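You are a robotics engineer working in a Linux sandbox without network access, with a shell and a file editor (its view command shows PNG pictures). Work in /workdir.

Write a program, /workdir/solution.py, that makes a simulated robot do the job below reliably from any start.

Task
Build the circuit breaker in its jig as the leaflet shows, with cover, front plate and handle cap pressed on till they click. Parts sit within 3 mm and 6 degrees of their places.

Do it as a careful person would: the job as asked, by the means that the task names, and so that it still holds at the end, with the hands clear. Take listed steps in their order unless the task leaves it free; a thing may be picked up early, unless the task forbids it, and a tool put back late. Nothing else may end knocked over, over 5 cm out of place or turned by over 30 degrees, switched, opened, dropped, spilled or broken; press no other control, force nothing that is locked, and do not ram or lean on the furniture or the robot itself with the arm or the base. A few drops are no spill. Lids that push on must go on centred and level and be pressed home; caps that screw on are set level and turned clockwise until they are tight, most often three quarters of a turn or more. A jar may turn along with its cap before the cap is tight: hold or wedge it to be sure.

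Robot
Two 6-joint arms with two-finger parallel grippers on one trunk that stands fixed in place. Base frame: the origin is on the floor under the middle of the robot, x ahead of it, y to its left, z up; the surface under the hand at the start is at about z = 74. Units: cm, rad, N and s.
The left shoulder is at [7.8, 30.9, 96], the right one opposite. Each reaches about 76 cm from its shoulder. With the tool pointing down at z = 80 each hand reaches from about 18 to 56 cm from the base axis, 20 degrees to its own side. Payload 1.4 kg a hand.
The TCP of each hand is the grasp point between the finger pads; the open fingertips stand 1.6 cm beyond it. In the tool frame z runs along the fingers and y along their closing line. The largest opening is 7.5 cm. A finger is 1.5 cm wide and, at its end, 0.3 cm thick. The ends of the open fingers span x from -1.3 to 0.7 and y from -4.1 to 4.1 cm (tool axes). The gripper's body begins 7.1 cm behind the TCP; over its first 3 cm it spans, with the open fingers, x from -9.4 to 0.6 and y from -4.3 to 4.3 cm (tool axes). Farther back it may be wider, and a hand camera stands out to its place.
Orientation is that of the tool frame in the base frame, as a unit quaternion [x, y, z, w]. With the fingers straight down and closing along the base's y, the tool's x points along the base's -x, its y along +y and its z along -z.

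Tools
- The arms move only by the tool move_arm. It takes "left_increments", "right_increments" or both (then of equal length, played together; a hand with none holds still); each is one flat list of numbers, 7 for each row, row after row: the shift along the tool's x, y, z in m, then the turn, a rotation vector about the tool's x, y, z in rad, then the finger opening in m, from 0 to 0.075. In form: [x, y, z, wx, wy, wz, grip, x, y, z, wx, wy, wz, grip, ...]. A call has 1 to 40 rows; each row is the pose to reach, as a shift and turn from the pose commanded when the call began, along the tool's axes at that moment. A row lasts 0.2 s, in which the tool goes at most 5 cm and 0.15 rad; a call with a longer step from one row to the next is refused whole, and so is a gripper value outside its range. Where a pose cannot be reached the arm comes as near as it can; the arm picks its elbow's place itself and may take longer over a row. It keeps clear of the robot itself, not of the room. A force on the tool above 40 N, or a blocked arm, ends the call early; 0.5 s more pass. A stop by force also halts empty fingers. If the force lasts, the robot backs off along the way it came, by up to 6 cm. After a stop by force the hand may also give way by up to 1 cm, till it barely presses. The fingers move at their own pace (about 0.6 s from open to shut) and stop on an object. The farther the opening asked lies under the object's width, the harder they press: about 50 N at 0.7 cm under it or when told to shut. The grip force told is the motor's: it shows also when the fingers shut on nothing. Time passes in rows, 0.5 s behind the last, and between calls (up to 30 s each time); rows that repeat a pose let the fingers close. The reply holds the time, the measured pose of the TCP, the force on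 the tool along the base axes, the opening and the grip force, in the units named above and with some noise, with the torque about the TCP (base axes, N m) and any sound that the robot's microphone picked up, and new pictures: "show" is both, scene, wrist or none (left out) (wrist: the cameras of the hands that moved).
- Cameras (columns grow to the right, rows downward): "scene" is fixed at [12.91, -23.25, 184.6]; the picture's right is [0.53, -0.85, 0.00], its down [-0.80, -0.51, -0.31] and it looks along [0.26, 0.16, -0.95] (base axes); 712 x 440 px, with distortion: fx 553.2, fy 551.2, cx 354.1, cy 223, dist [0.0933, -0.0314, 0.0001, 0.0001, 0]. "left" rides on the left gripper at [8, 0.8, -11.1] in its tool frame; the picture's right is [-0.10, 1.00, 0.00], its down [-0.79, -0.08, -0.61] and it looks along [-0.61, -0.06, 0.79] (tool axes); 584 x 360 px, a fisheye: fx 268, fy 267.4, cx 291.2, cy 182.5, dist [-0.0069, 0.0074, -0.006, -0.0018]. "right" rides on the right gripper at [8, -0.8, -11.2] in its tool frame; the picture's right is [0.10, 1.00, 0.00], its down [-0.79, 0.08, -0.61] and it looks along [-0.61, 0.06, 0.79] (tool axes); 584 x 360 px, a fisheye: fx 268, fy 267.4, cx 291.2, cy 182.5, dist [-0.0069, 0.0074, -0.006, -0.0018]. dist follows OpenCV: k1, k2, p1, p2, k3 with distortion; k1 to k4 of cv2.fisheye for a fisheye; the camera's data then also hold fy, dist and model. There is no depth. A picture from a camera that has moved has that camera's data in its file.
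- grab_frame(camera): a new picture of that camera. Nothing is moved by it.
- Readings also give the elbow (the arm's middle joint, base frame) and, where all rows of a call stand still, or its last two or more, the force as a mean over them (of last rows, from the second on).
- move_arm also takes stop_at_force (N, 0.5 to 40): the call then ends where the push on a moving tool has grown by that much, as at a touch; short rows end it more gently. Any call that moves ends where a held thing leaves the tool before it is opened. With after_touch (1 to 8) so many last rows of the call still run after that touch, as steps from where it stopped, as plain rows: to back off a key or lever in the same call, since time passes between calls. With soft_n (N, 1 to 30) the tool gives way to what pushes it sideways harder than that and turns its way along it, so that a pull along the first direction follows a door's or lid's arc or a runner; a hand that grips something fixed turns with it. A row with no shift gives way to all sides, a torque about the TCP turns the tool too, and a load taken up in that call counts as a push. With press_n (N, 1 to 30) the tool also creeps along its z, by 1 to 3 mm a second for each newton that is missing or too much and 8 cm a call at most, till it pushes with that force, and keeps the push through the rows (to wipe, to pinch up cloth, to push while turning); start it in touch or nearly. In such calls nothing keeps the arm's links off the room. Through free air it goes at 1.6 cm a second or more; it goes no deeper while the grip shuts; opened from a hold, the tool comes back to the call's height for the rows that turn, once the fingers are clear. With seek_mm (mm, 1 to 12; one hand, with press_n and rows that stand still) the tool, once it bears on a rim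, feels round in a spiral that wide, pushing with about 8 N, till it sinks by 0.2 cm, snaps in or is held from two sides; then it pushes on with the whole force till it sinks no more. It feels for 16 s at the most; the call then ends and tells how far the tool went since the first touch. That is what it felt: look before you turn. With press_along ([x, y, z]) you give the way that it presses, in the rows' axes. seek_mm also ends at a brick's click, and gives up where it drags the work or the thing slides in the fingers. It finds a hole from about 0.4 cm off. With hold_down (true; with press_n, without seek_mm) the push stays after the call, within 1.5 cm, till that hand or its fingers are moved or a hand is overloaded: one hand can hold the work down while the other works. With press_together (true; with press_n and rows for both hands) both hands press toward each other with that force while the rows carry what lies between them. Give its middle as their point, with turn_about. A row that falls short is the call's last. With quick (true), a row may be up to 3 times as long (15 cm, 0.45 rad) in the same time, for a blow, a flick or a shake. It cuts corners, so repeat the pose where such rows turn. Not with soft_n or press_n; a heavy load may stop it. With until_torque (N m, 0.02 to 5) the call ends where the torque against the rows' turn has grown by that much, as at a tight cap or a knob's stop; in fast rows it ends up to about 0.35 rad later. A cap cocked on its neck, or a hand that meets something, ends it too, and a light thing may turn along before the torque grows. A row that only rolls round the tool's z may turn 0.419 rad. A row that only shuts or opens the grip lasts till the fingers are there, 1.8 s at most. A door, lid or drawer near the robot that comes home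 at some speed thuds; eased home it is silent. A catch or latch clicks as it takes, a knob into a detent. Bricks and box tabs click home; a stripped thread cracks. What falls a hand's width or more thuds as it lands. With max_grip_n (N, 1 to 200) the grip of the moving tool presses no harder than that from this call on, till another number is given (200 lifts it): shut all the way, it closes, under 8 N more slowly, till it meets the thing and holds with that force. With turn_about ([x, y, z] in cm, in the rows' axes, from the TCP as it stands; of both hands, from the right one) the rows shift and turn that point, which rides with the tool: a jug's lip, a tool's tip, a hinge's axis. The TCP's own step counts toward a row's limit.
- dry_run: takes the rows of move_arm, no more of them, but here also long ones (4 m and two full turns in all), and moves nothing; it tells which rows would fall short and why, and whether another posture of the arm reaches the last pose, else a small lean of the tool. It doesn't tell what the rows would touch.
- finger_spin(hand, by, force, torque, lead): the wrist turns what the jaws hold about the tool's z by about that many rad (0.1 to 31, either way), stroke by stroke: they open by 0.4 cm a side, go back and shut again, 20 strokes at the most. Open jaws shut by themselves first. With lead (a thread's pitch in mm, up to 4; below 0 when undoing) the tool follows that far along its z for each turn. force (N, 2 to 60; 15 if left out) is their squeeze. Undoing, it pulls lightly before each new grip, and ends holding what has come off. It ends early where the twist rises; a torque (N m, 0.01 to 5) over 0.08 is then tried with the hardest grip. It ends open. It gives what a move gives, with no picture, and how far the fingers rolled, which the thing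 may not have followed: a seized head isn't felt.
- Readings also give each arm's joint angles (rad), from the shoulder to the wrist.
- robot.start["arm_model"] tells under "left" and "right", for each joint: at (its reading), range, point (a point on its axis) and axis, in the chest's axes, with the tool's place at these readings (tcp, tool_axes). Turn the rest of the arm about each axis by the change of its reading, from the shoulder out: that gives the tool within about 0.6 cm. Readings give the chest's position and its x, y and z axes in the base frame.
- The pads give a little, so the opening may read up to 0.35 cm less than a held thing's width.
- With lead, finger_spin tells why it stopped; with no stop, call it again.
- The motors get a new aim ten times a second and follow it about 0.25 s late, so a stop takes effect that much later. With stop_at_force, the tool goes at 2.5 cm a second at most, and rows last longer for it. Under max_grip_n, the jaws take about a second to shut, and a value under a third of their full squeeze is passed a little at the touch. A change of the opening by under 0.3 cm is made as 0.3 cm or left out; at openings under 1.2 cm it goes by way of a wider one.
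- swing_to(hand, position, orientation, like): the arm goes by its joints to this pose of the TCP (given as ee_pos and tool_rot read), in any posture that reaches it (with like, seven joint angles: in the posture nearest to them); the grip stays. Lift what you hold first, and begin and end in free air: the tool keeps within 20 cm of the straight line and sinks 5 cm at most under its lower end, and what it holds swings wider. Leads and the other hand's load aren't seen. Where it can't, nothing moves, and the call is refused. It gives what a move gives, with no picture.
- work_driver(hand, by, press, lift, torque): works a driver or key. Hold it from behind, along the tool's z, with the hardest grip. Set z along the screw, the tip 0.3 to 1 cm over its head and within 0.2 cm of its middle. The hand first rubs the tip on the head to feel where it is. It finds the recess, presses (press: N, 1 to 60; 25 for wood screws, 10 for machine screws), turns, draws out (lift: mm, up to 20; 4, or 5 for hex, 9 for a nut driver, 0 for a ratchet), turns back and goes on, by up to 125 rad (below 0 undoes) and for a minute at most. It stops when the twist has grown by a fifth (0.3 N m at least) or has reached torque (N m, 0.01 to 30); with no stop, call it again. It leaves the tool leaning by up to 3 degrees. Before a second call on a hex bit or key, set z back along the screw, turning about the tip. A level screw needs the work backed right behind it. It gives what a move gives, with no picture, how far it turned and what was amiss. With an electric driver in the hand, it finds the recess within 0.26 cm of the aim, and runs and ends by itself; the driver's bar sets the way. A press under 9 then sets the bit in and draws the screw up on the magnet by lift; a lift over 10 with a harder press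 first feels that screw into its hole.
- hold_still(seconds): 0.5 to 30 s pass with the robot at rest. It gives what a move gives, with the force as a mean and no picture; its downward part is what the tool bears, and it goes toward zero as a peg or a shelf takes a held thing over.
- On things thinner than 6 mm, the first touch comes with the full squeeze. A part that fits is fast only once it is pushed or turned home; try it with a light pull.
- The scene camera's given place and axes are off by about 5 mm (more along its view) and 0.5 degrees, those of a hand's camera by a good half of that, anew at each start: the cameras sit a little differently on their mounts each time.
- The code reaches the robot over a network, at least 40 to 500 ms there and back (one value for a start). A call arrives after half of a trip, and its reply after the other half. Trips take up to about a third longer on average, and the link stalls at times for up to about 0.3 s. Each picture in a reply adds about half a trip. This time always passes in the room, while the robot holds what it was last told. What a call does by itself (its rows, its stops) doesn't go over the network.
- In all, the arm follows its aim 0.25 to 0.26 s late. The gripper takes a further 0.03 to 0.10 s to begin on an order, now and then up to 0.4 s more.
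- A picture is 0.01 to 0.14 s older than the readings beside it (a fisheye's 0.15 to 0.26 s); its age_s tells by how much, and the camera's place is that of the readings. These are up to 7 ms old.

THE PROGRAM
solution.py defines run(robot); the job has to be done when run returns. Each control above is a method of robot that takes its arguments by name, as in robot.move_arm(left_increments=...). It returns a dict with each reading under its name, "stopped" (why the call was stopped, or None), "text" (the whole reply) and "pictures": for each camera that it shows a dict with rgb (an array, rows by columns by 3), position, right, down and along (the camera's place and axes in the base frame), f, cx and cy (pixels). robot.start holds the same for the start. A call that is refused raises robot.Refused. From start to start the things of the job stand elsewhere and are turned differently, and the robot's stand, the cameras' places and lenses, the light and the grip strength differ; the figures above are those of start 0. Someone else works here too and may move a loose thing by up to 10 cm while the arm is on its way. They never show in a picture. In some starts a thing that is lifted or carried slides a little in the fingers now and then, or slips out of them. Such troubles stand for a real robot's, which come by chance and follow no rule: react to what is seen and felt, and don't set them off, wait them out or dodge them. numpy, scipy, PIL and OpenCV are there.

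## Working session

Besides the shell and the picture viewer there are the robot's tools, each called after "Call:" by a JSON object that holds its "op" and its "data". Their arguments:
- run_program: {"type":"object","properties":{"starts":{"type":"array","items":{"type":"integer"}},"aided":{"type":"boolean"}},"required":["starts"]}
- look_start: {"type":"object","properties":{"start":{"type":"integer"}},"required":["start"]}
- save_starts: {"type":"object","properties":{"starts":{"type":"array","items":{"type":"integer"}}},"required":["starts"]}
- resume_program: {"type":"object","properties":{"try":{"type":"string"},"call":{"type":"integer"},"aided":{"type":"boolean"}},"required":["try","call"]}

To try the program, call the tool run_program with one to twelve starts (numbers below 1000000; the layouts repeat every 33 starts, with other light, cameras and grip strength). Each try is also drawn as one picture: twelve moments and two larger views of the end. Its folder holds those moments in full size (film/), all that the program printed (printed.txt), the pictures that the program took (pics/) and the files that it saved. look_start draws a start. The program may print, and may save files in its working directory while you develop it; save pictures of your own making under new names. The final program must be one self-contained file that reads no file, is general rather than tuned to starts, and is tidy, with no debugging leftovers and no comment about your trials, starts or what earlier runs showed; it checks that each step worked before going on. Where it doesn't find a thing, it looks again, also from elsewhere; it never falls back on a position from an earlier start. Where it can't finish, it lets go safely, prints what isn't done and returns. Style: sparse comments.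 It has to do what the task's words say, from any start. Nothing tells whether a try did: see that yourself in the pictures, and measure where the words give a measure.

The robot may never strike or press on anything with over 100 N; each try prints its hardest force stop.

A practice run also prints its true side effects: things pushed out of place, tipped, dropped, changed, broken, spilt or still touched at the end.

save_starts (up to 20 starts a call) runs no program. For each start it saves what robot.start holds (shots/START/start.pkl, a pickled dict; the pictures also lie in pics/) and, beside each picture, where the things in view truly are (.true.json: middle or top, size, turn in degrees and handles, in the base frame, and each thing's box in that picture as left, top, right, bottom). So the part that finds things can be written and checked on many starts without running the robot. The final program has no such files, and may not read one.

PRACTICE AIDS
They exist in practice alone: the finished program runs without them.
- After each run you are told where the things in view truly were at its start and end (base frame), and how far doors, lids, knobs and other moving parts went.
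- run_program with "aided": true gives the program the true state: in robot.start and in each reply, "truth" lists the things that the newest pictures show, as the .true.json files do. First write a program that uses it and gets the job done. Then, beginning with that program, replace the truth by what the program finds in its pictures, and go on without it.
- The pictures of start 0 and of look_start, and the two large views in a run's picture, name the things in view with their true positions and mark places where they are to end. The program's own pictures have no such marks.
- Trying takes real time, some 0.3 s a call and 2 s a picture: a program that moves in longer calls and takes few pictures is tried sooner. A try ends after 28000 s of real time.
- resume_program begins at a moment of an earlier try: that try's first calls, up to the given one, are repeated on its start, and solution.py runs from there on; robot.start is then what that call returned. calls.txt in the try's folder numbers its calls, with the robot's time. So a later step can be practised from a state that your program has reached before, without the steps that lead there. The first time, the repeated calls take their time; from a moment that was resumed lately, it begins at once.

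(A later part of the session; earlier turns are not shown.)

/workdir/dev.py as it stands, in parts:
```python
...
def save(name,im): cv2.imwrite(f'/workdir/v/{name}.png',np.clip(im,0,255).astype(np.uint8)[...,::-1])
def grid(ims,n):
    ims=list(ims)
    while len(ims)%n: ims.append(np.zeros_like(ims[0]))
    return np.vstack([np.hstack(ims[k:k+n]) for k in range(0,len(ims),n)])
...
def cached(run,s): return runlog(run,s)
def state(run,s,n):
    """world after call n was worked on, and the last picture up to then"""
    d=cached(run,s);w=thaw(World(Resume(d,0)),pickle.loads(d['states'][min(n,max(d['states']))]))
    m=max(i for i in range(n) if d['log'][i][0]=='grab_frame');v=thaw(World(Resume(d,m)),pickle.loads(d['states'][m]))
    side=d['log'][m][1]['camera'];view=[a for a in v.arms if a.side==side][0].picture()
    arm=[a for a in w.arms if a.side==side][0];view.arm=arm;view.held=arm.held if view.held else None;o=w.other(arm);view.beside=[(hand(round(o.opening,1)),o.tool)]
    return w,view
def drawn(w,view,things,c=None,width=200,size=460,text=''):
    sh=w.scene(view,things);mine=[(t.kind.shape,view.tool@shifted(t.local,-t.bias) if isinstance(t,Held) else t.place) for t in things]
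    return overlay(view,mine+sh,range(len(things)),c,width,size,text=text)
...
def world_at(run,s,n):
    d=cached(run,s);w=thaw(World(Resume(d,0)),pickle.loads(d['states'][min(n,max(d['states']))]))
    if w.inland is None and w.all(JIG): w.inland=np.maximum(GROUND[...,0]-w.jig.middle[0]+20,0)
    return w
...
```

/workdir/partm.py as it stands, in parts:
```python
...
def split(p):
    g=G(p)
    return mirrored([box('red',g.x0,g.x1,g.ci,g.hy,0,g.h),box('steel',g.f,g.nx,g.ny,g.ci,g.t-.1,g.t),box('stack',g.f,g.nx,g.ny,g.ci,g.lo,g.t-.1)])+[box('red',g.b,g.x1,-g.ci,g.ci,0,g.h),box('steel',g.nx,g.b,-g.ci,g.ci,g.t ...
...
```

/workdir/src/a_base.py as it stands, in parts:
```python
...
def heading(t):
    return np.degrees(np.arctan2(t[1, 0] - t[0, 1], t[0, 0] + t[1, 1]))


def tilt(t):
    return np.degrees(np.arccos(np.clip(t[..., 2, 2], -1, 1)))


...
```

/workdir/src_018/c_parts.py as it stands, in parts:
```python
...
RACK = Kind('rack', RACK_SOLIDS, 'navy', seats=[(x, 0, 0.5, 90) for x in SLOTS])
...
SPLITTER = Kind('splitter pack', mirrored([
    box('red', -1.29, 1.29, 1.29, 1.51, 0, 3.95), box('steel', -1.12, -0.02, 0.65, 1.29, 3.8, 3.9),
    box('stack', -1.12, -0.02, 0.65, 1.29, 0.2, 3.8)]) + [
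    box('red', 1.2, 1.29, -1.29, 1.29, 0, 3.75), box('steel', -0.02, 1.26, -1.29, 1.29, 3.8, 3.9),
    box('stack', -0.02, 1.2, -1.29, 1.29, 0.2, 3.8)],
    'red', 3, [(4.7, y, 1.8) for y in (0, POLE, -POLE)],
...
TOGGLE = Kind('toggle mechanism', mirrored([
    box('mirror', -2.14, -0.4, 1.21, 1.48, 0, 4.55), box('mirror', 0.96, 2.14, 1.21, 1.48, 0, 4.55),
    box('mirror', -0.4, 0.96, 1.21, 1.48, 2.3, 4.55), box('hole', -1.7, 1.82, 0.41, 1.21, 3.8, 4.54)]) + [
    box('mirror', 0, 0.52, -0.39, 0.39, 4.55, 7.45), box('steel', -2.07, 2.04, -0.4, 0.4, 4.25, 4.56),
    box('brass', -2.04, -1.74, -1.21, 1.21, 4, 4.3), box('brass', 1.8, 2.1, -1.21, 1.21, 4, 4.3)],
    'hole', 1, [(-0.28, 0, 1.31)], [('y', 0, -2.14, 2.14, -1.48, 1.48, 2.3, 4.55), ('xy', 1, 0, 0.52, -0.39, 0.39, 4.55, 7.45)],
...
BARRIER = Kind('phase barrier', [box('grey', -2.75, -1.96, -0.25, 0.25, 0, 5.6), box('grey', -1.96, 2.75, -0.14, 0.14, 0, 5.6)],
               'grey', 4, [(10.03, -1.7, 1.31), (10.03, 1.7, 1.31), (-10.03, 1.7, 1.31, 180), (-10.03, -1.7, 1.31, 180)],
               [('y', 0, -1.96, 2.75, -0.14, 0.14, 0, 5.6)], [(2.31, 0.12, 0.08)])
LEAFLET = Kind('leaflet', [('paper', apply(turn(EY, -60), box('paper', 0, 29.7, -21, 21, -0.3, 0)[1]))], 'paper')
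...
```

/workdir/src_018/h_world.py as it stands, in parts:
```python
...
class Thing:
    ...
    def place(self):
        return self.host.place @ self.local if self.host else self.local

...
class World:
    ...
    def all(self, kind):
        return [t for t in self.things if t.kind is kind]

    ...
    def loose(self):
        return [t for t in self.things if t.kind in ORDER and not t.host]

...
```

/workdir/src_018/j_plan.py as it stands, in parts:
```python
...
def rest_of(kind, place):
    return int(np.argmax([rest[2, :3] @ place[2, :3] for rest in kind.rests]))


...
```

View /workdir/runs/019_start28/film.png

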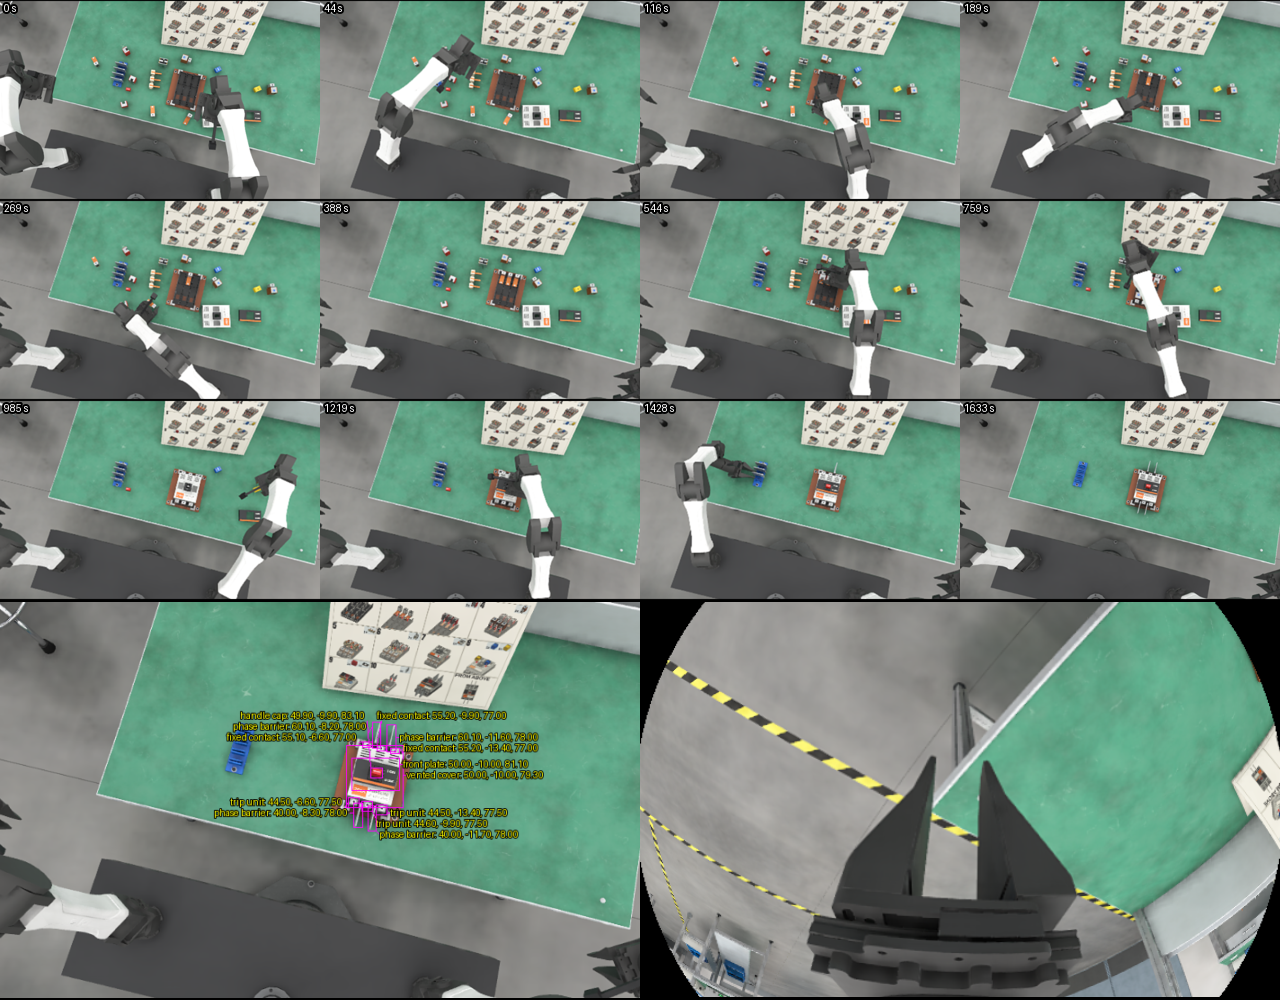

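```bash
cd /workdir; grep -v -E "rehearsed|  jig |  aim " runs/019_start11/say.txt | awk '$1>=285 && $1<=400' | cut -c1-170
```

```text
285    grip 1.92 of 1.98
286    held 0.71 [-0.07  0.01 -0.01] [ 0.1  -0.17  0.07] bias 0.07
289    still 0.75 of 0.75
290    peck [-0.06 -0.07  1.97] [-0.01 -0.08 -0.09] 2.10 [-0.7  0.5 -0.3] False
291    peck [-0.01 -0.09  0.21] [-0.01 -0.09 -0.09] 0.34 [-0.6  0.7 -0.4] False
292    peck [ 0.05 -0.03 -0.04] [-0.01 -0.09 -0.1 ] -0.90 [0.4 1.  4.7] False
292    end [ 0.04 -0.22 -0.1 ]
296    sits 0.84 [-0.01 -0.   -0.  ] [0.52 0.09 0.11] by size 0.16
296 MARK toggle mechanism 0
298    sight 0.54+0.82 [0.03 0.14 0.1 ] 0.2
298    sight 0.48+0.67 [0.06 0.1  0.07] 0.3
298    examine toggle mechanism [10.84  9.16]
298 toggle mechanism [-0.28  0.    1.31] togg [ 36. -20.] Ry10/10d0.1=1.0
301    sight 0.63+0.71 [ 0.11 -0.01  0.02] 0.2
302    at [-0.03  0.05  0.11] [-0.1  -0.03  0.17] [-0.2  0.2  1.4]
303    grip 2.90 of 2.96
304    held 0.73 [-0.02  0.02 -0.07] [ 0.03 -0.04  0.15] bias 0.08
307    still 0.71 of 0.71
308    peck [-0.14 -0.02  3.26] [-0.31  0.35 -0.04] 3.35 [-2.5  0.3 -1. ] False
309    peck [ 0.04 -0.    2.61] [-0.31  0.23 -0.04] 2.57 [-0.8  0.3  0.1] False
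310    peck [-0.03 -0.04  1.3 ] [-0.31  0.22 -0.04] 1.40 [-0.1  1.1 -0.4] False
311    peck [ 0.05 -0.05  0.04] [-0.29  0.09 -0.15] -0.90 [ 0.4 -0.6  4.5] False
311    end [ 0.03 -0.2  -0.02]
315    sits 0.74 [0.98 0.25 0.01] [ 1.44 -2.27  0.1 ] by size 2.01
317    sits 0.28 [ 0.06 -0.02  0.01] [1.15 0.73 8.71] by size -0.04
319    sits 0.15 [-0.03 -0.33  0.02] [-4.79  0.73  1.13] by size -0.31
321    sits 0.16 [-0.3   0.14  0.02] [-2.73  0.05  0.01] by size -0.08
323    DOES NOT SIT
326    pressed 8 [-2.3 -0.3  8.4] False
330    sits 0.42 [ 0.21  0.19 -0.01] [0.69 1.99 0.05] by size 0.79
332    sits 0.51 [0.64 0.6  0.05] [3.12 2.34 2.98] by size 0.52
334    sits 0.17 [ 0.17  0.05 -0.  ] [-0.61  0.09  1.78] by size -0.16
336    sits 0.17 [ 0.32 -0.02  0.01] [ 1.39 -2.27 -3.3 ] by size -0.12
338    DOES NOT SIT
341    pressed 8 [-3.2 -0.9  7.5] False
345    sits 0.41 [0.54 0.28 0.04] [ 2.29 -4.86  0.79] by size 0.95
347    sits 0.42 [0.44 0.46 0.01] [ 2.9  -3.72  1.92] by size 0.94
349    sits 0.24 [-0.05 -0.37 -0.02] [-0.33  1.42  2.25] by size -0.15
351    sits 0.33 [-0.01  0.51  0.  ] [ 1.68 -1.59 -8.42] by size -0.44
354    at [-1.1   0.11 -0.63] [-0.36 -2.05 -0.12] [1.4 0.  2.4]
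355    at [-1.05  0.2  -0.43] [-0.71 -3.31 -0.11] [1.1 0.  3. ]
356    at [-0.11 -0.08 -0.04] [-0.03 -2.41 -0.15] [1.1 0.  3.6]
357    grip 2.90 of 2.96
358    held 0.34 [ 0.   -0.03 -0.  ] [ 0.01 -0.01  0.04] bias -0.01
361 TROUBLE the right hand does not get where it should
361 MARK toggle mechanism 1
366 TROUBLE the right hand does not get where it should
366 MARK toggle mechanism 2
372    still there? cover [ 44.29 -36.07  76.56] 1.77
372    still there? shunt release [ 64.68 -25.99  75.09] 1.69
372    looked again; missing []
376    still 0.21 of 0.21
376    hand 0.32 [-1.9   0.03 -0.19] [ 0.07 -0.72  0.03] moved 1.68
377    down [-0.26  0.03 -0.58] [-0.2  1.  -0.5]
380 toggle mechanism [-0.28  0.    1.31] togg [36. -7.] Ry0/0=1.4
383    sight -0.23+0.47 [ 0.14 -0.27 -0.26] 0.9
383 TROUBLE the toggle mechanism is not where it was
383 MARK toggle mechanism 3
389    still there? toggle mechanism [36.04 -7.22 77.72] 0.51
389    looked again; missing []
391    sight 0.38+0.60 [ 0.03 -0.09 -0.  ] -0.3
391    sight 0.30+0.40 [ 0.   -0.09  0.  ] -0.6
391    examine toggle mechanism [7.81 5.65]
391 toggle mechanism [-0.28  0.    1.31] togg [38. -7.] Ry20/56>[36. -7.]=4.3
394    sight 0.28+0.75 [-0.12 -0.12  0.17] -0.4
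395    at [ 0.09 -0.06 -0.08] [0.1 0.4 0.1] [-1.4 -0.8  1.1]
396    grip 2.90 of 2.96
397    held 0.64 [ 0.05 -0.   -0.07] [ 0.11 -0.15 -0.1 ] bias 0.11
```

```bash
cd /workdir && ./py <<'E'
LOUD=False
ims=[]
for n in (307,315,317,319,330,345,358,376):
    w,v=state(19,11,n);ts=[t for t in w.things if t.kind is TOGGLE] or [v.arm.held]
    ims.append(drawn(w,v,ts,width=220,size=400,text=n))
save('s1',grid(ims,4))
d=cached(19,11)
for n in list(range(311,315))+list(range(357,367)):
    name,kw,r=d['log'][n-1]
    print(n,name,{k:(np.reshape(v,(-1,7))[-1].round(4),len(v)//7) if isinstance(v,list) else v for k,v in kw.items()},r.get('stopped'),r.get('right_ee_pos'),r.get('right_wrist_force'),r.get('right_opening'),[l[:150] for l in r['text'].split('\n') if 'reach' in l])
E
```

```text
311 move_arm {'right_increments': (array([ 0.  ,  0.  ,  0.02,  0.  ,  0.  , -0.  ,  0.  ]), 7)} None [49.58, -20.12, 79.52] [0.4, -0.6, 4.5] 2.9 []
312 move_arm {'right_increments': (array([-0.  ,  0.  , -0.02,  0.01, -0.01,  0.  ,  0.  ]), 1)} None [49.6, -20.16, 79.6] [-2.4, -1.1, -1.2] 2.9 []
313 move_arm {'right_increments': (array([ 0.  , -0.  ,  0.  ,  0.  ,  0.  , -0.  ,  0.05]), 2)} None [49.6, -20.12, 79.59] [-2.4, -0.2, -0.4] 3.74 []
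314 move_arm {'right_increments': (array([-0.01, -0.  , -0.04, -0.  , -0.01,  0.  ,  0.05]), 7)} None [49.23, -20.19, 81.79] [0.0, -1.2, -4.0] 3.74 []
357 move_arm {'right_increments': (array([ 0.,  0., -0.,  0.,  0.,  0.,  0.]), 2)} None [49.69, -20.14, 79.49] [-1.1, 0.5, 4.8] 2.9 []
358 grab_frame {'camera': 'right'} None None None None []
359 move_arm {'right_increments': (array([-0.01,  0.  , -0.08,  0.  , -0.06,  0.  ,  0.  ]), 6)} None [47.91, -20.43, 85.12] [-1.0, -0.1, -2.7] 2.9 []
360 move_arm {'right_increments': (array([ 0.  , -0.  ,  0.01,  0.01,  0.02,  0.  ,  0.  ]), 2)} None [48.02, -20.58, 85.18] [-3.1, 0.1, -1.0] 2.9 []
361 move_arm {'right_increments': (array([ 0.  ,  0.  , -0.  , -0.  , -0.  , -0.01,  0.  ]), 2)} None [48.05, -20.39, 85.36] [-3.4, -1.1, -1.4] 2.9 []
362 move_arm {'right_increments': (array([ 0.03,  0.  , -0.06, -0.06,  0.01, -0.22,  0.  ]), 6)} None [44.26, -20.37, 89.74] [3.0, 0.4, -0.8] 2.9 []
363 grab_frame {'camera': 'right'} None None None None []
364 move_arm {'right_increments': (array([-0.02, -0.03,  0.05, -0.19,  0.01, -1.02,  0.  ]), 12)} None [46.51, -22.31, 86.21] [-4.1, 0.0, -1.5] 2.9 []
365 move_arm {'right_increments': (array([0., 0., 0., 0., 0., 0., 0.]), 2)} None [46.52, -22.31, 86.21] [-3.5, -0.9, -1.4] 2.9 []
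366 move_arm {'right_increments': (array([0., 0., 0., 0., 0., 0., 0.]), 2)} None [46.52, -22.31, 86.21] [-3.1, -0.2, -0.8] 2.9 []
```

View /workdir/v/s1.png

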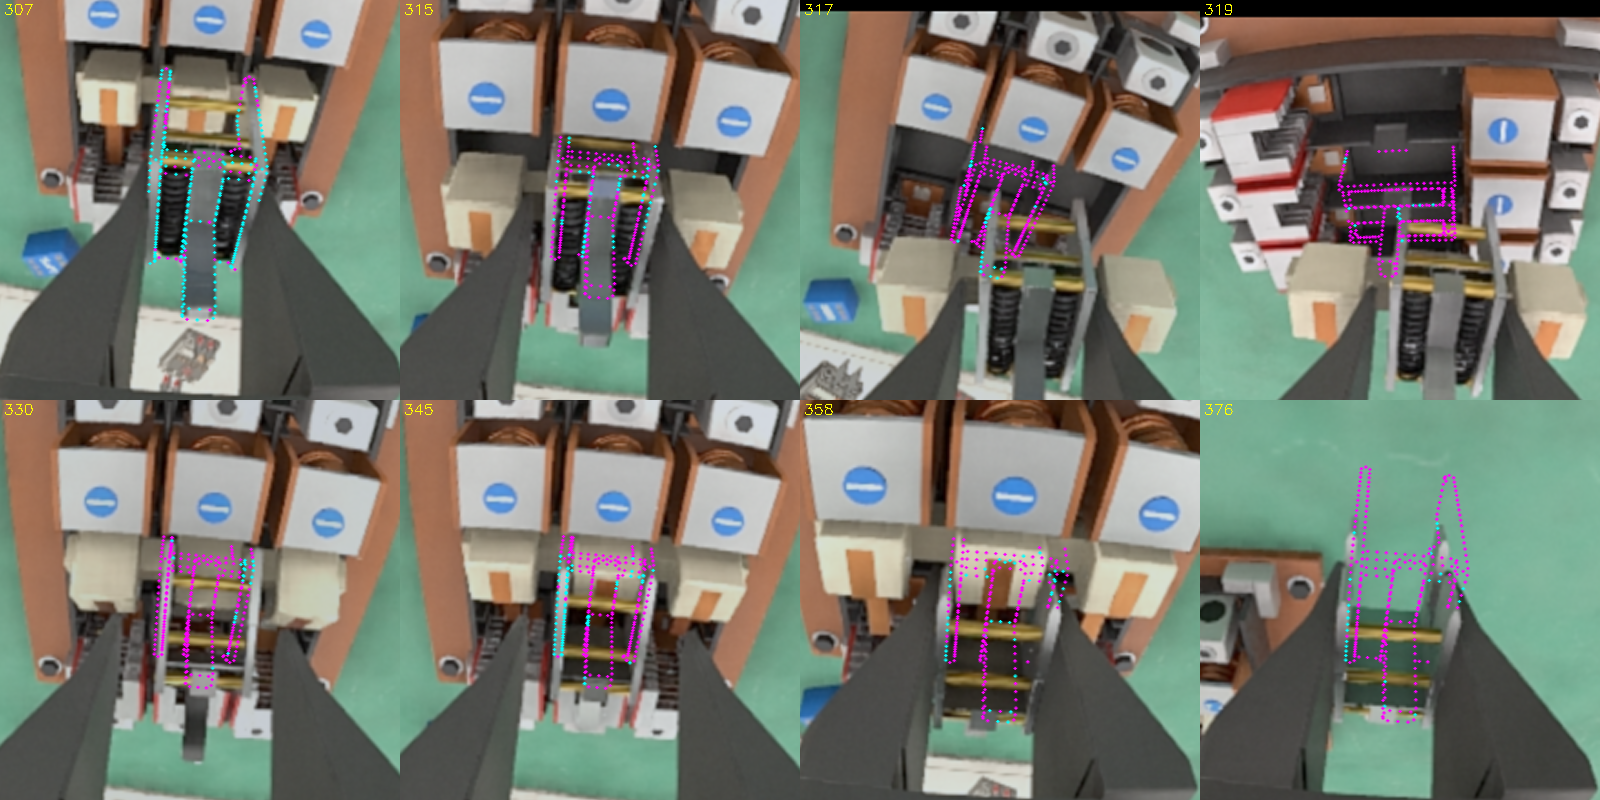

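```bash
cd /workdir && grep -v -E "rehearsed|  jig " runs/019_start12/say.txt | awk '$1>=100 && $1<=290' | cut -c1-150 | awk '/ aim /{a++; if(a>6 && a<22) next} / peck /{p++; if(p>9 && p<24) next} {print}'
```

```text
101    sight 0.83+0.81 [ 0.16 -0.2   0.1 ] -0.3
102    at [ 0.22  0.07 -0.05] [-0.11  0.24  0.02] [ 0.2 -0.7  1.5]
103    grip 2.89 of 3.02
104    held 0.73 [ 0.15 -0.   -0.02] [-0.02 -0.2  -0.23] bias 0.02
107    still 0.65 of 0.65
108    peck [-0.14 -0.03  0.88] [-0.08  0.15  0.11] 0.92 [0.1 0.6 0.6] False
109    peck [-0.08  0.03  0.01] [-0.09  0.04  0.11] -0.90 [2.9 1.3 6.4] False
109    aim [-0. -0.] through 0.99 drop 0.00
109    end [-0.08  0.    0.02]
113    sits 0.82 [ 0.01  0.02 -0.  ] [ 0.78  0.43 -0.43] by size 0.22
113 MARK splitter pack 0
113 splitter pack [4.7 3.4 1.8] spli [38. 12.] Rx10/10d0.4=2.7
116    sight 0.80+0.91 [ 0.35 -0.1   0.25] 0.6
117    at [ 0.1  -0.05 -0.09] [0.12 0.2  0.06] [0.1 1.2 0.3]
118    grip 2.55 of 2.58
119    held 0.69 [ 0.02  0.05 -0.07] [ 0.02 -0.06 -0.14] bias 0.09
122    still 0.67 of 0.67
123    peck [ 0.12 -0.08  1.5 ] [ 0.09  0.15 -0.08] 0.92 [-0.9  1.5  3.1] False
123    aim [-0. -0.] through 0.00 drop 0.31
124    still 0.51 of 0.51
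125    peck [ 0.02 -0.11  1.43] [0.06 0.06 0.03] 0.92 [1.1 1.9 2.4] False
125    aim [-0.    0.08] through 0.00 drop 0.31
126    peck [-0.02 -0.05  1.2 ] [-0.03  0.29 -0.07] 0.92 [-1.2 -0.4  2.6] False
127    peck [ 0.02 -0.02  1.11] [ 0.05  0.21 -0.15] 0.01 [1.3 2.5 6.1] False
127    aim [-0.    0.16] through 0.00 drop 0.31
128    peck [-0.03 -0.11  1.21] [0.05 0.23 0.09] 0.92 [3.  3.  3.6] False
129    peck [-0.02 -0.11  1.1 ] [-0.03  0.16  0.27] 0.01 [2.3 3.1 6.2] False
129    aim [-0.04  0.2 ] through 0.00 drop 0.31
130    still 0.46 of 0.46
131    peck [-0.04 -0.37  2.78] [-1.1   0.01  0.23] 0.92 [ 1.7  4.4 10.2] False
131    aim [-0.04  0.28] through 0.00 drop 0.31
134    still 0.44 of 0.44
138    still 0.49 of 0.49
142    still 0.47 of 0.47
146    still 0.48 of 0.48
150    still 0.45 of 0.45
151    peck [0.01 0.11 2.62] [ 0.07 -0.21  0.59] 0.92 [2.8 5.6 9.9] False
152    peck [0.08 0.11 2.66] [ 0.4  -0.08  0.25] 0.92 [1.3 3.9 9.4] False
152    aim [-0.   -0.48] through 0.00 drop 0.31
153    peck [0.11 0.11 2.64] [ 0.24 -0.21  0.59] 0.92 [1.9 3.2 8.8] False
153    aim [-0.   -0.48] through 0.00 drop 0.31
154    still 0.46 of 0.46
155    peck [0.07 0.52 2.5 ] [ 1.26 -0.5   0.54] 0.92 [0.7 3.5 7.7] False
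155    aim [-0.   -0.48] through 0.00 drop 0.31
156    peck [-0.1   0.58  1.87] [ 1.67 -0.12  0.33] 0.92 [-0.7  3.2  2.5] False
156    aim [-0.   -0.48] through 0.00 drop 0.31
156 TROUBLE the splitter pack does not go in
156 MARK splitter pack 1
160    still 0.55 of 0.55
161    down [-0.05  0.1   0.6 ] [ 1.2 -0.1  4.3]
164 splitter pack [4.7 3.4 1.8] spli [41.  4.] Rx0/0d0.3=2.2
167    sight 0.96+0.94 [ 0.1  -0.12  0.17] 0.3
167 TROUBLE something stands next to the splitter pack
167 MARK splitter pack 2
174    still there? contact crossbar [30.82  3.21 75.25] 2.01
174    still there? splitter pack [53.33  4.83 75.97] 1.97
174    still there? splitter pack [41.61  3.89 75.98] 1.82
174    looked again; missing []
174 splitter pack [4.7 3.4 1.8] spli [39.  8.] Rx0/0d0.3=2.3
178    sight 1.09+0.87 [ 0.09 -0.    0.23] 0.1
179    at [ 0.09  0.06 -0.05] [-0.4   0.2   0.06] [-0.1  0.5  0.2]
180    grip 2.55 of 2.58
181    held 0.67 [ 0.05  0.02 -0.1 ] [ 0.   -0.17  0.02] bias 0.15
184    still 0.62 of 0.62
185    peck [-0.03 -0.02  1.08] [ 0.21  0.22 -0.2 ] 0.92 [ 0.  -0.5  1.4] False
186    peck [-0.04  0.05 -0.02] [ 0.13  0.31 -0.12] 0.12 [0.3 0.5 2.7] False
186    aim [-0. -0.] through 0.99 drop 0.42
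186    end [ 0.04 -0.02  0.01]
190    sits 0.84 [-0.1   0.07 -0.  ] [ 1.16 -0.07  0.09] by size 0.22
190 MARK splitter pack 0
190 splitter pack [ 4.7 -3.4  1.8] spli [53.  5.] Ly20/20>[42.  4.]=3.9
194    sight 1.18+0.89 [-0.05 -0.17  0.03] -0.3
195    at [ 0.   -0.05  0.04] [0.23 0.32 0.02] [-2.4  1.1  1.3]
196    grip 2.89 of 3.02
197    held 0.72 [-0.11 -0.04  0.02] [-0.07 -0.31  0.29] bias 0.03
200    still 0.71 of 0.71
200 TROUBLE the spot for the splitter pack is not free
200 MARK splitter pack 1
206    still there? contact crossbar [30.81  3.25 75.25] 1.96
206    looked again; missing []
209    still 0.79 of 0.79
210    down [ 0.04 -0.04 -0.05] [-1.   0.6  4.6]
213 splitter pack [ 4.7 -3.4  1.8] spli [47. 10.] Ly0/0>[42.  4.]=3.6
216    sight 1.03+0.90 [-0.21  0.41  0.18] 0.5
217    at [-0.24  0.02 -0.18] [-0.26 -0.13 -0.07] [-0.1  0.5  0.6]
218    grip 2.89 of 3.02
219    held 0.73 [-0.15 -0.04 -0.02] [-0.03 -0.22 -0.03] bias 0.05
222    still 0.80 of 0.80
222 TROUBLE the spot for the splitter pack is not free
222 MARK splitter pack 2
228    still there? contact crossbar [30.81  3.26 75.25] 2.04
228    looked again; missing []
231    still 0.71 of 0.71
232    down [ 0.   -0.1   3.84] [ 0.8 -0.2 18.4]
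232 TROUBLE the spot for the splitter pack is not free
232 MARK splitter pack 3
238    still there? contact crossbar [30.81  3.26 75.25] 2.00
238    looked again; missing []
241    still 0.86 of 0.86
242    down [ 0.09 -0.02 -0.05] [-0.8  0.3  5.7]
245 splitter pack [ 4.7 -3.4  1.8] spli [40. 12.] Rx10/10d0.1=2.6
249    sight 1.01+0.93 [-0.09  0.25  0.35] -0.3
250    at [ 0.05  0.05 -0.14] [-0.24  0.12 -0.09] [0.4 0.3 0.3]
251    grip 2.51 of 2.58
252    held 0.88 [ 0.03  0.09 -0.16] [ 0.02 -0.31 -0.17] bias 0.19
255    still 0.74 of 0.74
256    peck [-0.09 -0.02  1.03] [0.18 0.37 0.04] 1.00 [-0.8  0.8  0.1] False
256    aim [-0. -0.] through 0.99 drop 1.30
256    end [-0.08 -0.14  1.04]
260    sits 0.90 [-0.03  0.05 -0.  ] [ 0.21  0.08 -0.64] by size 0.30
260 MARK trip unit 0
260 trip unit [-5.46  0.    1.31] trip [ 50. -26.] Ry0/0=0.6
263    sight 0.64+0.80 [-0.07 -0.01 -0.26] -0.9
264    at [-0.12 -0.08  0.01] [ 0.08 -0.09 -0.27] [-0.7  0.   1. ]
265    grip 2.91 of 3.02
266    held 0.85 [-0.03  0.03  0.08] [-0.18  0.24  0.26] bias -0.09
269    still 0.88 of 0.88
270    peck [0.03 0.08 1.39] [-0.12 -0.07 -0.13] 1.41 [-0.3  0.5 -0.2] False
271    peck [ 0.05 -0.01 -0.1 ] [-0.13 -0.17 -0.13] -0.35 [0.3 0.1 3.5] False
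272    peck [ 0.04  0.01 -0.15] [-0.01 -0.17 -0.13] -0.90 [-0.3 -0.6  5.7] False
272    aim [-0. -0.] through 0.99 drop 0.00
272    end [-0.01 -0.01 -0.21]
276    sits 0.90 [-0.02  0.01 -0.  ] [ 0.09 -0.32  0.1 ] by size -0.22
276 MARK trip unit 0
276 trip unit [-5.46  3.4   1.31] trip [ 42. -30.] Rx0/0=2.6
279    sight 0.90+0.75 [ 0.16 -0.18 -0.46] 0.8
280    at [ 0.02 -0.03 -0.11] [ 0.2  -0.01 -0.01] [-0.3  0.   0.7]
281    grip 2.93 of 2.98
282    held 0.82 [-0.05  0.06  0.1 ] [ 0.    0.18 -0.16] bias -0.12
285    still 0.71 of 0.71
286    peck [-0.09  0.07  1.26] [ 0.22  0.45 -0.22] 1.41 [0.5 0.1 0.5] False
287    peck [-0.04  0.08 -0.02] [ 0.15  0.53 -0.15] -0.35 [0.2 0.4 4.6] False
288    peck [-0.03  0.07 -0.05] [ 0.15  0.53 -0.15] -0.90 [0.8 1.3 7.1] False
288    aim [-0. -0.] through 0.99 drop 0.00
288    end [-0.02  0.04 -0.11]
```

```bash
cd /workdir && ./py <<'E'
LOUD=False
ims=[]
for n in (119,122,124,130,134,154,160,167,184,190,255,260):
    w,v=state(19,12,n);ts=[t for t in w.things if t.kind is SPLITTER and (t.host or n==167)]+([v.arm.held] if v.held else [])
    c=np.array([290,190])
    ims.append(drawn(w,v,ts,c,width=260,size=400,text=n))
save('s1',grid(ims,4))
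E
```

```text
(no output)
```

View /workdir/v/s1.png

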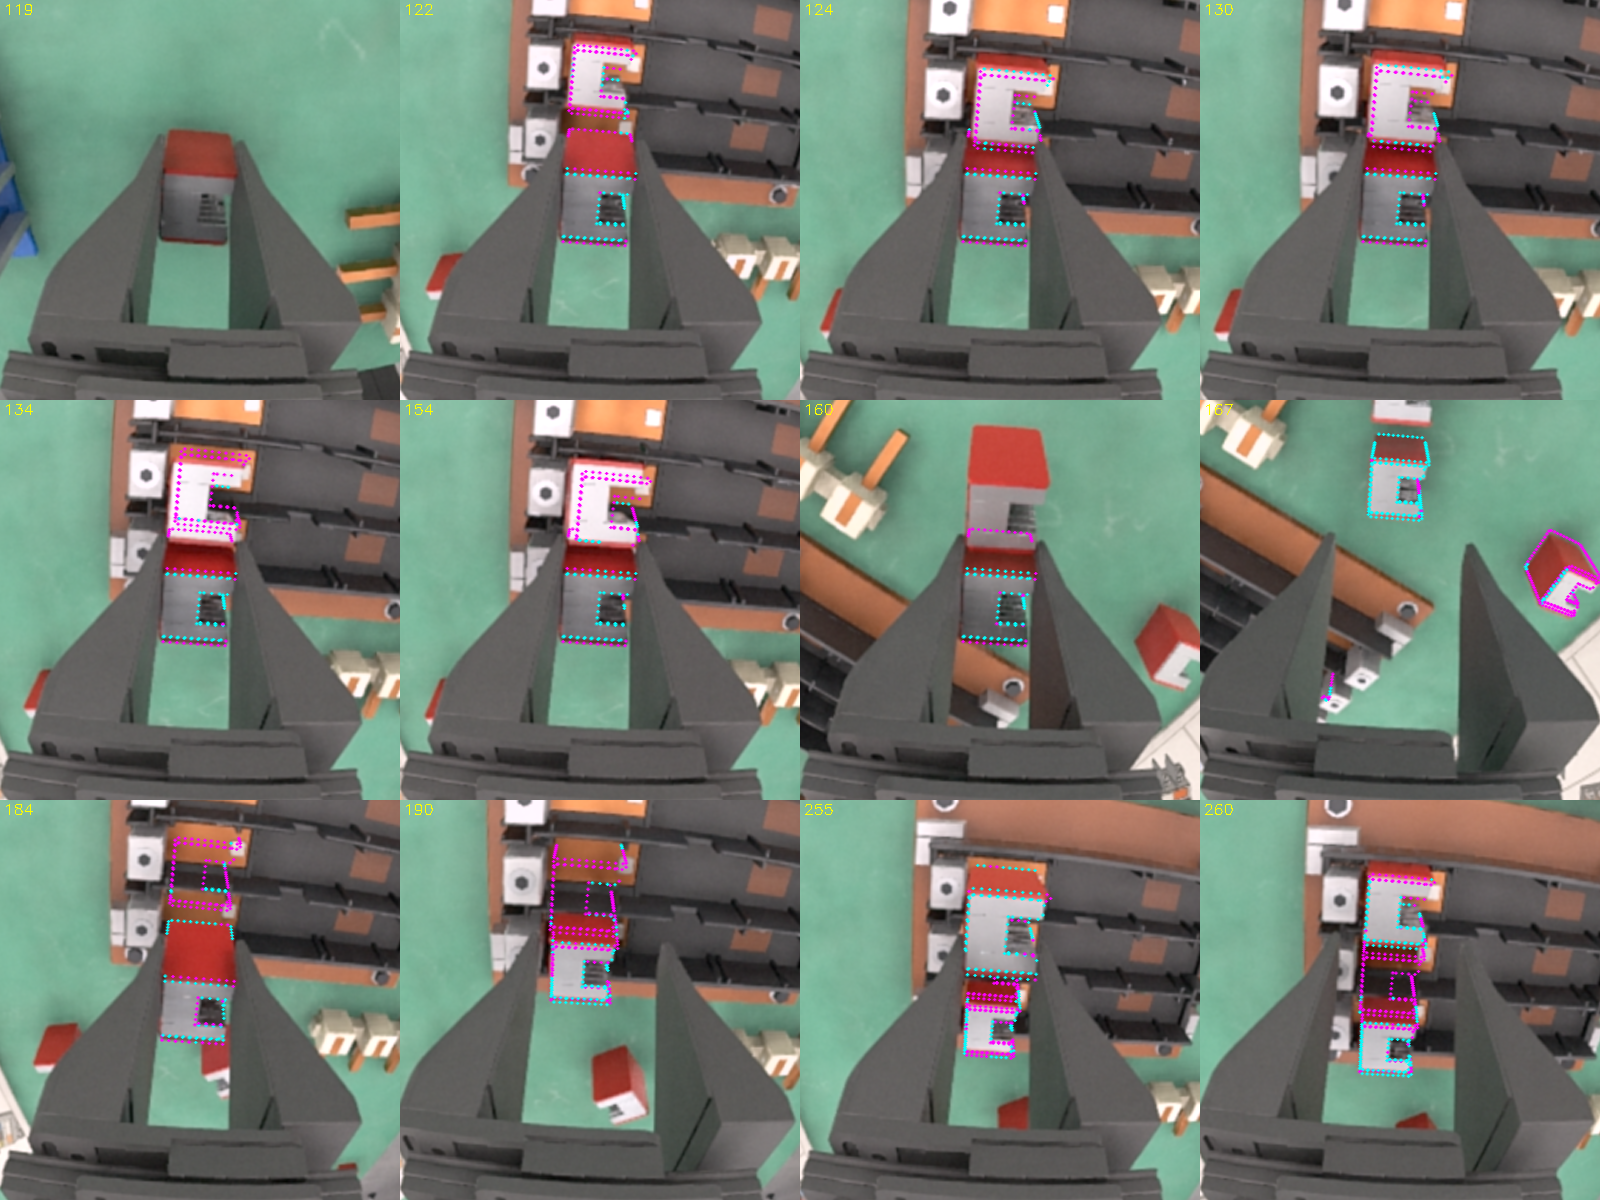

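```bash
cd /workdir && grep -v -E "  aim " runs/019_start12/say.txt | awk '($1>=432 && $1<=462) || ($1>=488 && $1<=530)' | cut -c1-150; echo; grep -v -E "  aim " runs/019_start4/say.txt | awk '$1>=492' | cut -c1-150 | head -40
```

```text
432    sight 1.17+0.68 [0.03 0.03 0.06] 0.1
433    at [-0.   -0.03  0.09] [0.15 0.09 0.01] [0.5 0.7 1.9]
434    grip 5.32 of 5.40
435    held 0.72 [-0.05  0.03  0.05] [-0.03  0.06  0.19] bias -0.04
437    rehearsed [-0.08 -0.04  0.01]
438    jig 0.66 453 [-0.   -0.07 -0.1 ] [ 0.13  0.26 -0.05]
438    host 0.82 412 [ 0.04 -0.01  0.  ] [-0.   -0.    0.08]
438    still 0.68 of 0.68
439    peck [ 0.1  -0.03  0.14] [-0.17 -0.02 -0.23] 0.05 [0.  0.8 1.5] False
440    peck [0.13 0.02 0.08] [ 0.08 -0.11 -0.16] -0.50 [-0.4 -0.4  4.8] False
441    jig 0.70 444 [ 0.04 -0.04 -0.2 ] [ 0.38  0.03 -0.03]
441    host 0.74 465 [ 0.07 -0.01  0.  ] [-0.   0.   0.1]
441    still 0.72 of 0.72
442    peck [-0.02  0.04  0.21] [-0.15 -0.39 -0.28] 0.05 [0.  0.5 2.9] False
443    peck [0.01 0.04 0.17] [ 0.1  -0.32 -0.12] -0.50 [-1.1  0.4  4.5] False
444    peck [-0.05  0.02  0.2 ] [-0.38  0.   -0.09] 0.05 [ 0.4 -0.5  2.3] False
445    peck [0.03 0.04 0.16] [-0.22 -0.16 -0.1 ] -0.50 [-1.2 -1.   5.6] False
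446    peck [ 0.01 -0.03  0.23] [-0.04 -0.02  0.23] 0.05 [1.4 0.5 3. ] False
447    peck [0.02 0.   0.18] [ 0.04 -0.1   0.22] -0.50 [-1.   0.1  4.8] False
448    jig 0.65 406 [ 0.05 -0.04 -0.14] [ 0.11  0.12 -0.05]
448    host 0.75 439 [ 0.04 -0.    0.  ] [ 0.   -0.    0.11]
448    still 0.72 of 0.72
449    peck [ 0.02 -0.02  0.2 ] [-0.14  0.02 -0.09] 0.05 [-0.8  0.   3. ] False
450    peck [0.03 0.03 0.12] [ 0.02  0.01 -0.1 ] -0.50 [ 0.2 -0.1  4.9] False
451    peck [-0.03  0.03  0.18] [-0.23 -0.05 -0.26] 0.05 [0.1 0.3 3.9] False
452    peck [-0.01  0.03  0.13] [-0.23 -0.05 -0.26] -0.50 [-0.9 -1.   4.1] False
453    peck [ 0.   -0.04  0.2 ] [-0.05  0.08  0.07] 0.05 [-0.9  0.6  2.4] False
454    peck [0.03 0.   0.16] [ 0.12 -0.09  0.14] -0.50 [-1.2 -0.2  4. ] False
455    jig 0.64 403 [ 0.05 -0.03 -0.15] [ 0.11  0.06 -0.05]
455    host 0.75 437 [ 0.06 -0.01  0.  ] [ 0.   -0.    0.13]
455    still 0.72 of 0.72
456    peck [-0.    0.    0.21] [-0.19 -0.03 -0.11] 0.05 [-0.7  0.7  2.9] False
457    peck [ 0.02 -0.01  0.16] [-0.19 -0.03 -0.11] -0.50 [0.4 0.  4.7] False
458    peck [-0.08  0.03  0.19] [-0.28  0.05 -0.1 ] 0.05 [ 0.1 -0.9  1.5] False
459    peck [-0.02  0.06  0.15] [-0.2  -0.03 -0.11] -0.50 [ 0.4 -1.1  6.1] False
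460    peck [-0.01 -0.03  0.2 ] [-0.19 -0.03 -0.11] 0.05 [0.7 1.3 1. ] False
461    peck [-0.    0.01  0.15] [ 0.14 -0.06  0.21] -0.50 [-1.3 -0.6  4.5] False
462    jig 0.65 407 [ 0.05 -0.03 -0.15] [ 0.1   0.12 -0.02]
462    host 0.76 438 [ 0.05 -0.    0.  ] [ 0.   -0.    0.11]
462    still 0.71 of 0.71
488    peck [ 0.04 -0.    0.2 ] [-0.08  0.07 -0.17] 0.05 [0.4 0.5 2.7] False
489    peck [0.07 0.05 0.13] [ 0.08 -0.11 -0.02] -0.50 [-0.9 -0.2  5.2] False
490    jig 0.64 406 [ 0.03 -0.04 -0.13] [ 0.1   0.05 -0.03]
490    host 0.76 435 [ 0.06 -0.02  0.  ] [ 0.   -0.    0.17]
490    still 0.70 of 0.70
491    peck [ 0.04 -0.    0.17] [-0.07 -0.25 -0.03] 0.05 [-0.1  0.2  2.4] False
492    peck [0.07 0.08 0.16] [ 0.17 -0.33 -0.04] -0.50 [-0.3 -0.2  4.9] False
493    peck [0.02 0.03 0.2 ] [-0.24 -0.08 -0.18] 0.05 [0.2 0.8 1. ] False
494    peck [0.03 0.1  0.15] [ 0.08 -0.08 -0.19] -0.50 [ 0.  -0.1  5.3] False
494 TROUBLE the front plate does not go in
494 MARK front plate 1
496    rehearsed [0.04 0.04 0.14]
497    still 0.67 of 0.67
498    down [-0.   -0.06 -0.07] [0.4 0.9 4.2]
501 front plate [0.  0.  6.4] fron [ 48. -30.] Rx0/0=1.2
503    rehearsed [ 0.15 -0.04  0.07]
504    sight 1.15+0.77 [-0.02  0.02 -0.1 ] 0.1
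505    at [-0.1  -0.02 -0.06] [0.05 0.15 0.02] [-0.4  0.   0.9]
506    grip 5.32 of 5.40
507    held 0.77 [ 0.   -0.03  0.03] [ 0.07 -0.26 -0.06] bias -0.04
509    rehearsed [-0.12 -0.01 -0.03]
510    jig 0.79 454 [ 0.04 -0.08 -0.01] [0.1  0.12 0.03]
510    host 0.94 506 [0.04 0.01 0.  ] [-0.   -0.    0.03]
510    still 0.74 of 0.74
511    peck [ 0.   -0.06  0.1 ] [ 0.09  0.14 -0.02] 0.05 [-0.3 -0.5  3.3] False
512    peck [ 0.   -0.03  0.05] [ 0.09  0.14 -0.02] -0.50 [-0.4  0.5  5.1] False
513    HEARD snap None
513    pressed 20 [-3.6 -1.7 19.7] True
514    end [ 0.03 -0.07 -0.01]
518    jig 0.75 401 [-0.05  0.07  0.08] [-0.05  0.1   0.16]
518    host 0.88 501 [0.04 0.   0.  ] [-0.    0.    0.11]
518    sits 0.71 [ 0.01 -0.22  0.07] [ 1.85 -1.45 -0.22] by size -0.04
518 MARK handle cap 0
522 TROUBLE the left hand does not get where it should
522 MARK handle cap 1
529 TROUBLE the left hand does not get where it should
529 MARK handle cap 2

492    peck [ 0.07 -0.04 -0.19] [-0.12 -0.39  0.  ] -0.90 [-0.2 -0.4  4.1] False
492    end [-0.09 -0.24 -0.32]
496    jig 0.84 441 [ 0.02  0.15 -0.  ] [ 0.37 -0.17  0.16]
496    side sits 0.79 [ 0.16  0.   -0.2 ] [ 0.  -1.5  0. ]
496 MARK phase barrier 0
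496 phase barrier [-10.03   1.7    1.31] phas [42. 28.] Ly0/0=0.7
499    rehearsed [ 0.01 -0.12  0.1 ]
500    sight 0.54+0.77 [0.1  0.02 0.11] 0.1
501    at [-0.01 -0.01  0.06] [-0.21 -0.04 -0.08] [0.4 0.6 1.2]
502    HEARD None stopped in row 2 (left hand): the force on the tool passed its limit at 40 N (the readings are from after the stop); the commanded p
502    grip 0.38 of 0.28
503    held 0.48 [-0.03  0.04  0.01] [0.02 0.   0.08] bias -0.06
504 TROUBLE the phase barrier slipped out of the fingers
504 MARK phase barrier 1
511    looked again; missing ['phase barrier']
511 phase barrier [-10.03   1.7    1.31] phas [45. 28.] Ly10/10=0.7
513    HEARD thud, thud None
514    rehearsed [-0.02 -0.03 -0.05]
515    sight 0.46+0.80 [ 0.06 -0.07 -0.02] 0.3
516    at [-0.02  0.03 -0.01] [ 0.25 -0.02  0.08] [0.  0.1 0.8]
517    grip 0.17 of 0.28
518    held 0.51 [-0.02  0.01  0.  ] [ 0.02 -0.    0.02] bias -0.00
520    rehearsed [-0.04 -0.05  0.02]
521    jig 0.73 599 [ 0.09 -0.03 -0.16] [-0.06 -0.02 -0.12]
523    jig 0.78 435 [ 0.   -0.17 -0.32] [-0.09 -0.12  0.23]
523    side 0.66 [-0.15  0.   -0.15] [ 0. -1.  0.]
524    peck [0.09 0.06 2.  ] [ 0.05 -0.09  0.03] 1.41 [-0.1 -0.3  4.4] False
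525    jig 0.61 599 [ 0.03  0.04 -0.18] [-0.27  0.12  0.02]
526    jig 0.69 432 [-0.06 -0.19 -0.32] [-0.18 -0.08  0.03]
526    side 0.58 [0.   0.   0.15] [0.  0.5 0. ]
527    peck [0.02 0.02 1.51] [-0.21 -0.01 -0.13] 1.41 [ 0.3 -0.1  1.2] False
528    peck [0.01 0.03 0.17] [-0.1  -0.01 -0.14] -0.90 [ 0.4 -0.1  8.2] False
528    end [-0.05  0.03 -0.  ]
532    jig 0.78 367 [-0.03 -0.18 -0.31] [-0.18 -0.07  0.07]
532    side sits 0.24 [ 0.05  0.   -0.15] [0. 1. 0.]
535    jig 0.64 596 [ 0.08  0.08 -0.1 ] [-0.   -0.03 -0.05]
535    sits 0.54 [0.07 0.12 0.  ] [ 1.34  0.99 -0.67] by size 0.24
535 MARK phase barrier 0
552    looked everywhere; missing []
552 TROUBLE no phase barrier is to be seen
```

```bash
cd /workdir && ./py <<'E'
d=cached(19,12)
for n in list(range(519,527)):
    name,kw,r=d['log'][n-1];w=world_at(19,12,n);a=w.arms[0]
    print(n,name,{k:(np.reshape(v,(-1,7))[-1].round(4),len(v)//7) if isinstance(v,list) else v for k,v in kw.items()},r.get('stopped'),r.get('left_ee_pos'),a.command[:3,3],r.get('left_wrist_force'),[l[:190] for l in r['text'].split('\n') if 'reach' in l])
print([(t.kind.name,t.middle) for t in w.loose()], w.arms[0].q)
w=world_at(19,4,573);print([(t.kind.name,t.middle,tilt(t.place),rest_of(t.kind,t.place),heading(t.place)) for t in w.loose()], w.all(RACK)[0].middle, w.all(LEAFLET)[0].place[:3,3])
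print(BARRIER.rests)
E
```

```text
519 move_arm {'right_increments': (array([ 0.48,  0.16, -0.15,  0.12,  0.06,  2.6 ,  0.07]), 27)} None [20.28, 55.27, 98.47] [20.14 55.46 98.24] [1.1, 0.1, 0.9] []
520 move_arm {'left_increments': (array([ 0.26, -0.17,  0.16,  0.14, -0.21,  1.33,  0.05]), 15)} None [24.96, 26.16, 85.1] [24.96 26.16 85.1 ] [1.5, 1.1, 1.1] ["left hand out of reach, approached as far as the arm can: row 13 (row 13: the arm would meet the robot's body; short by 2.0 cm and 0.087 rad)"]
521 move_arm {'left_increments': (array([ 0.02, -0.02,  0.01,  0.02, -0.03,  0.11,  0.05]), 2)} None [24.96, 26.16, 85.1] [24.96 26.16 85.1 ] [1.5, 0.1, 0.0] ["left hand out of reach, approached as far as the arm can: row 1 (row 1: the arm would meet the robot's body; short by 3.3 cm and 0.122 rad)"]
522 move_arm {'left_increments': (array([ 0.02, -0.02,  0.01,  0.02, -0.03,  0.11,  0.05]), 2)} None [24.95, 26.16, 85.1] [24.95 26.16 85.1 ] [1.2, 0.5, 0.2] ["left hand out of reach, approached as far as the arm can: row 1 (row 1: the arm would meet the robot's body; short by 3.1 cm and 0.122 rad)"]
523 move_arm {'left_increments': (array([ 0.02, -0.03, -0.07,  0.01,  0.26,  0.17,  0.05]), 7)} None [21.34, 23.9, 91.18] [21.47 23.61 91.36] [-1.7, 0.4, -0.9] []
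524 grab_frame {'camera': 'left'} None None [21.47 23.61 91.36] None []
525 move_arm {'left_increments': (array([-0.01, -0.01,  0.04, -0.09, -0.19, -1.05,  0.05]), 12)} None [21.99, 21.94, 87.35] [22.05 22.04 87.36] [2.1, -1.2, 0.2] []
526 grab_frame {'camera': 'left'} None None [22.05 22.04 87.36] None []
[('handle cap', array([24.59, 24.59, 74.65]))] [-0.38 -1.82  2.22  1.13 -0.14 -1.12]
[('phase barrier', array([ 95.22, -42.61,  74.2 ]), np.float64(90.0), 3, np.float64(77.12969818235412))] [46.13 28.39 75.  ] [66.25 -6.25 74.  ]
[array([[1., 0., 0., 0.],
       [0., 1., 0., 0.],
       [0., 0., 1., 0.],
       [0., 0., 0., 1.]]), array([[ 0.  ,  0.  , -1.  ,  0.  ],
       [ 0.  ,  1.  ,  0.  ,  0.  ],
       [ 1.  ,  0.  ,  0.  ,  2.75],
       [ 0.  ,  0.  ,  0.  ,  1.  ]]), array([[-1. ,  0. ,  0. ,  0. ],
       [ 0. ,  1. ,  0. ,  0. ],
       [-0. ,  0. , -1. ,  5.6],
       [ 0. ,  0. ,  0. ,  1. ]]), array([[ 1.  ,  0.02,  0.02,  0.  ],
       [ 0.02,  0.  , -1.  ,  0.  ],
       [-0.02,  1.  ,  0.  ,  0.2 ],
       [ 0.  ,  0.  ,  0.  ,  1.  ]]), array([[ 1.  , -0.02,  0.02,  0.  ],
       [-0.02,  0.  ,  1.  ,  0.  ],
       [-0.02, -1.  ,  0.  ,  0.2 ],
       [ 0.  ,  0.  ,  0.  ,  1.  ]]), array([[ 0.  ,  0.  ,  1.  ,  0.  ],
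       [ 0.  ,  1.  ,  0.  ,  0.  ],
       [-1.  ,  0.  ,  0.  ,  2.75],
       [ 0.  ,  0.  ,  0.  ,  1.  ]])]
```

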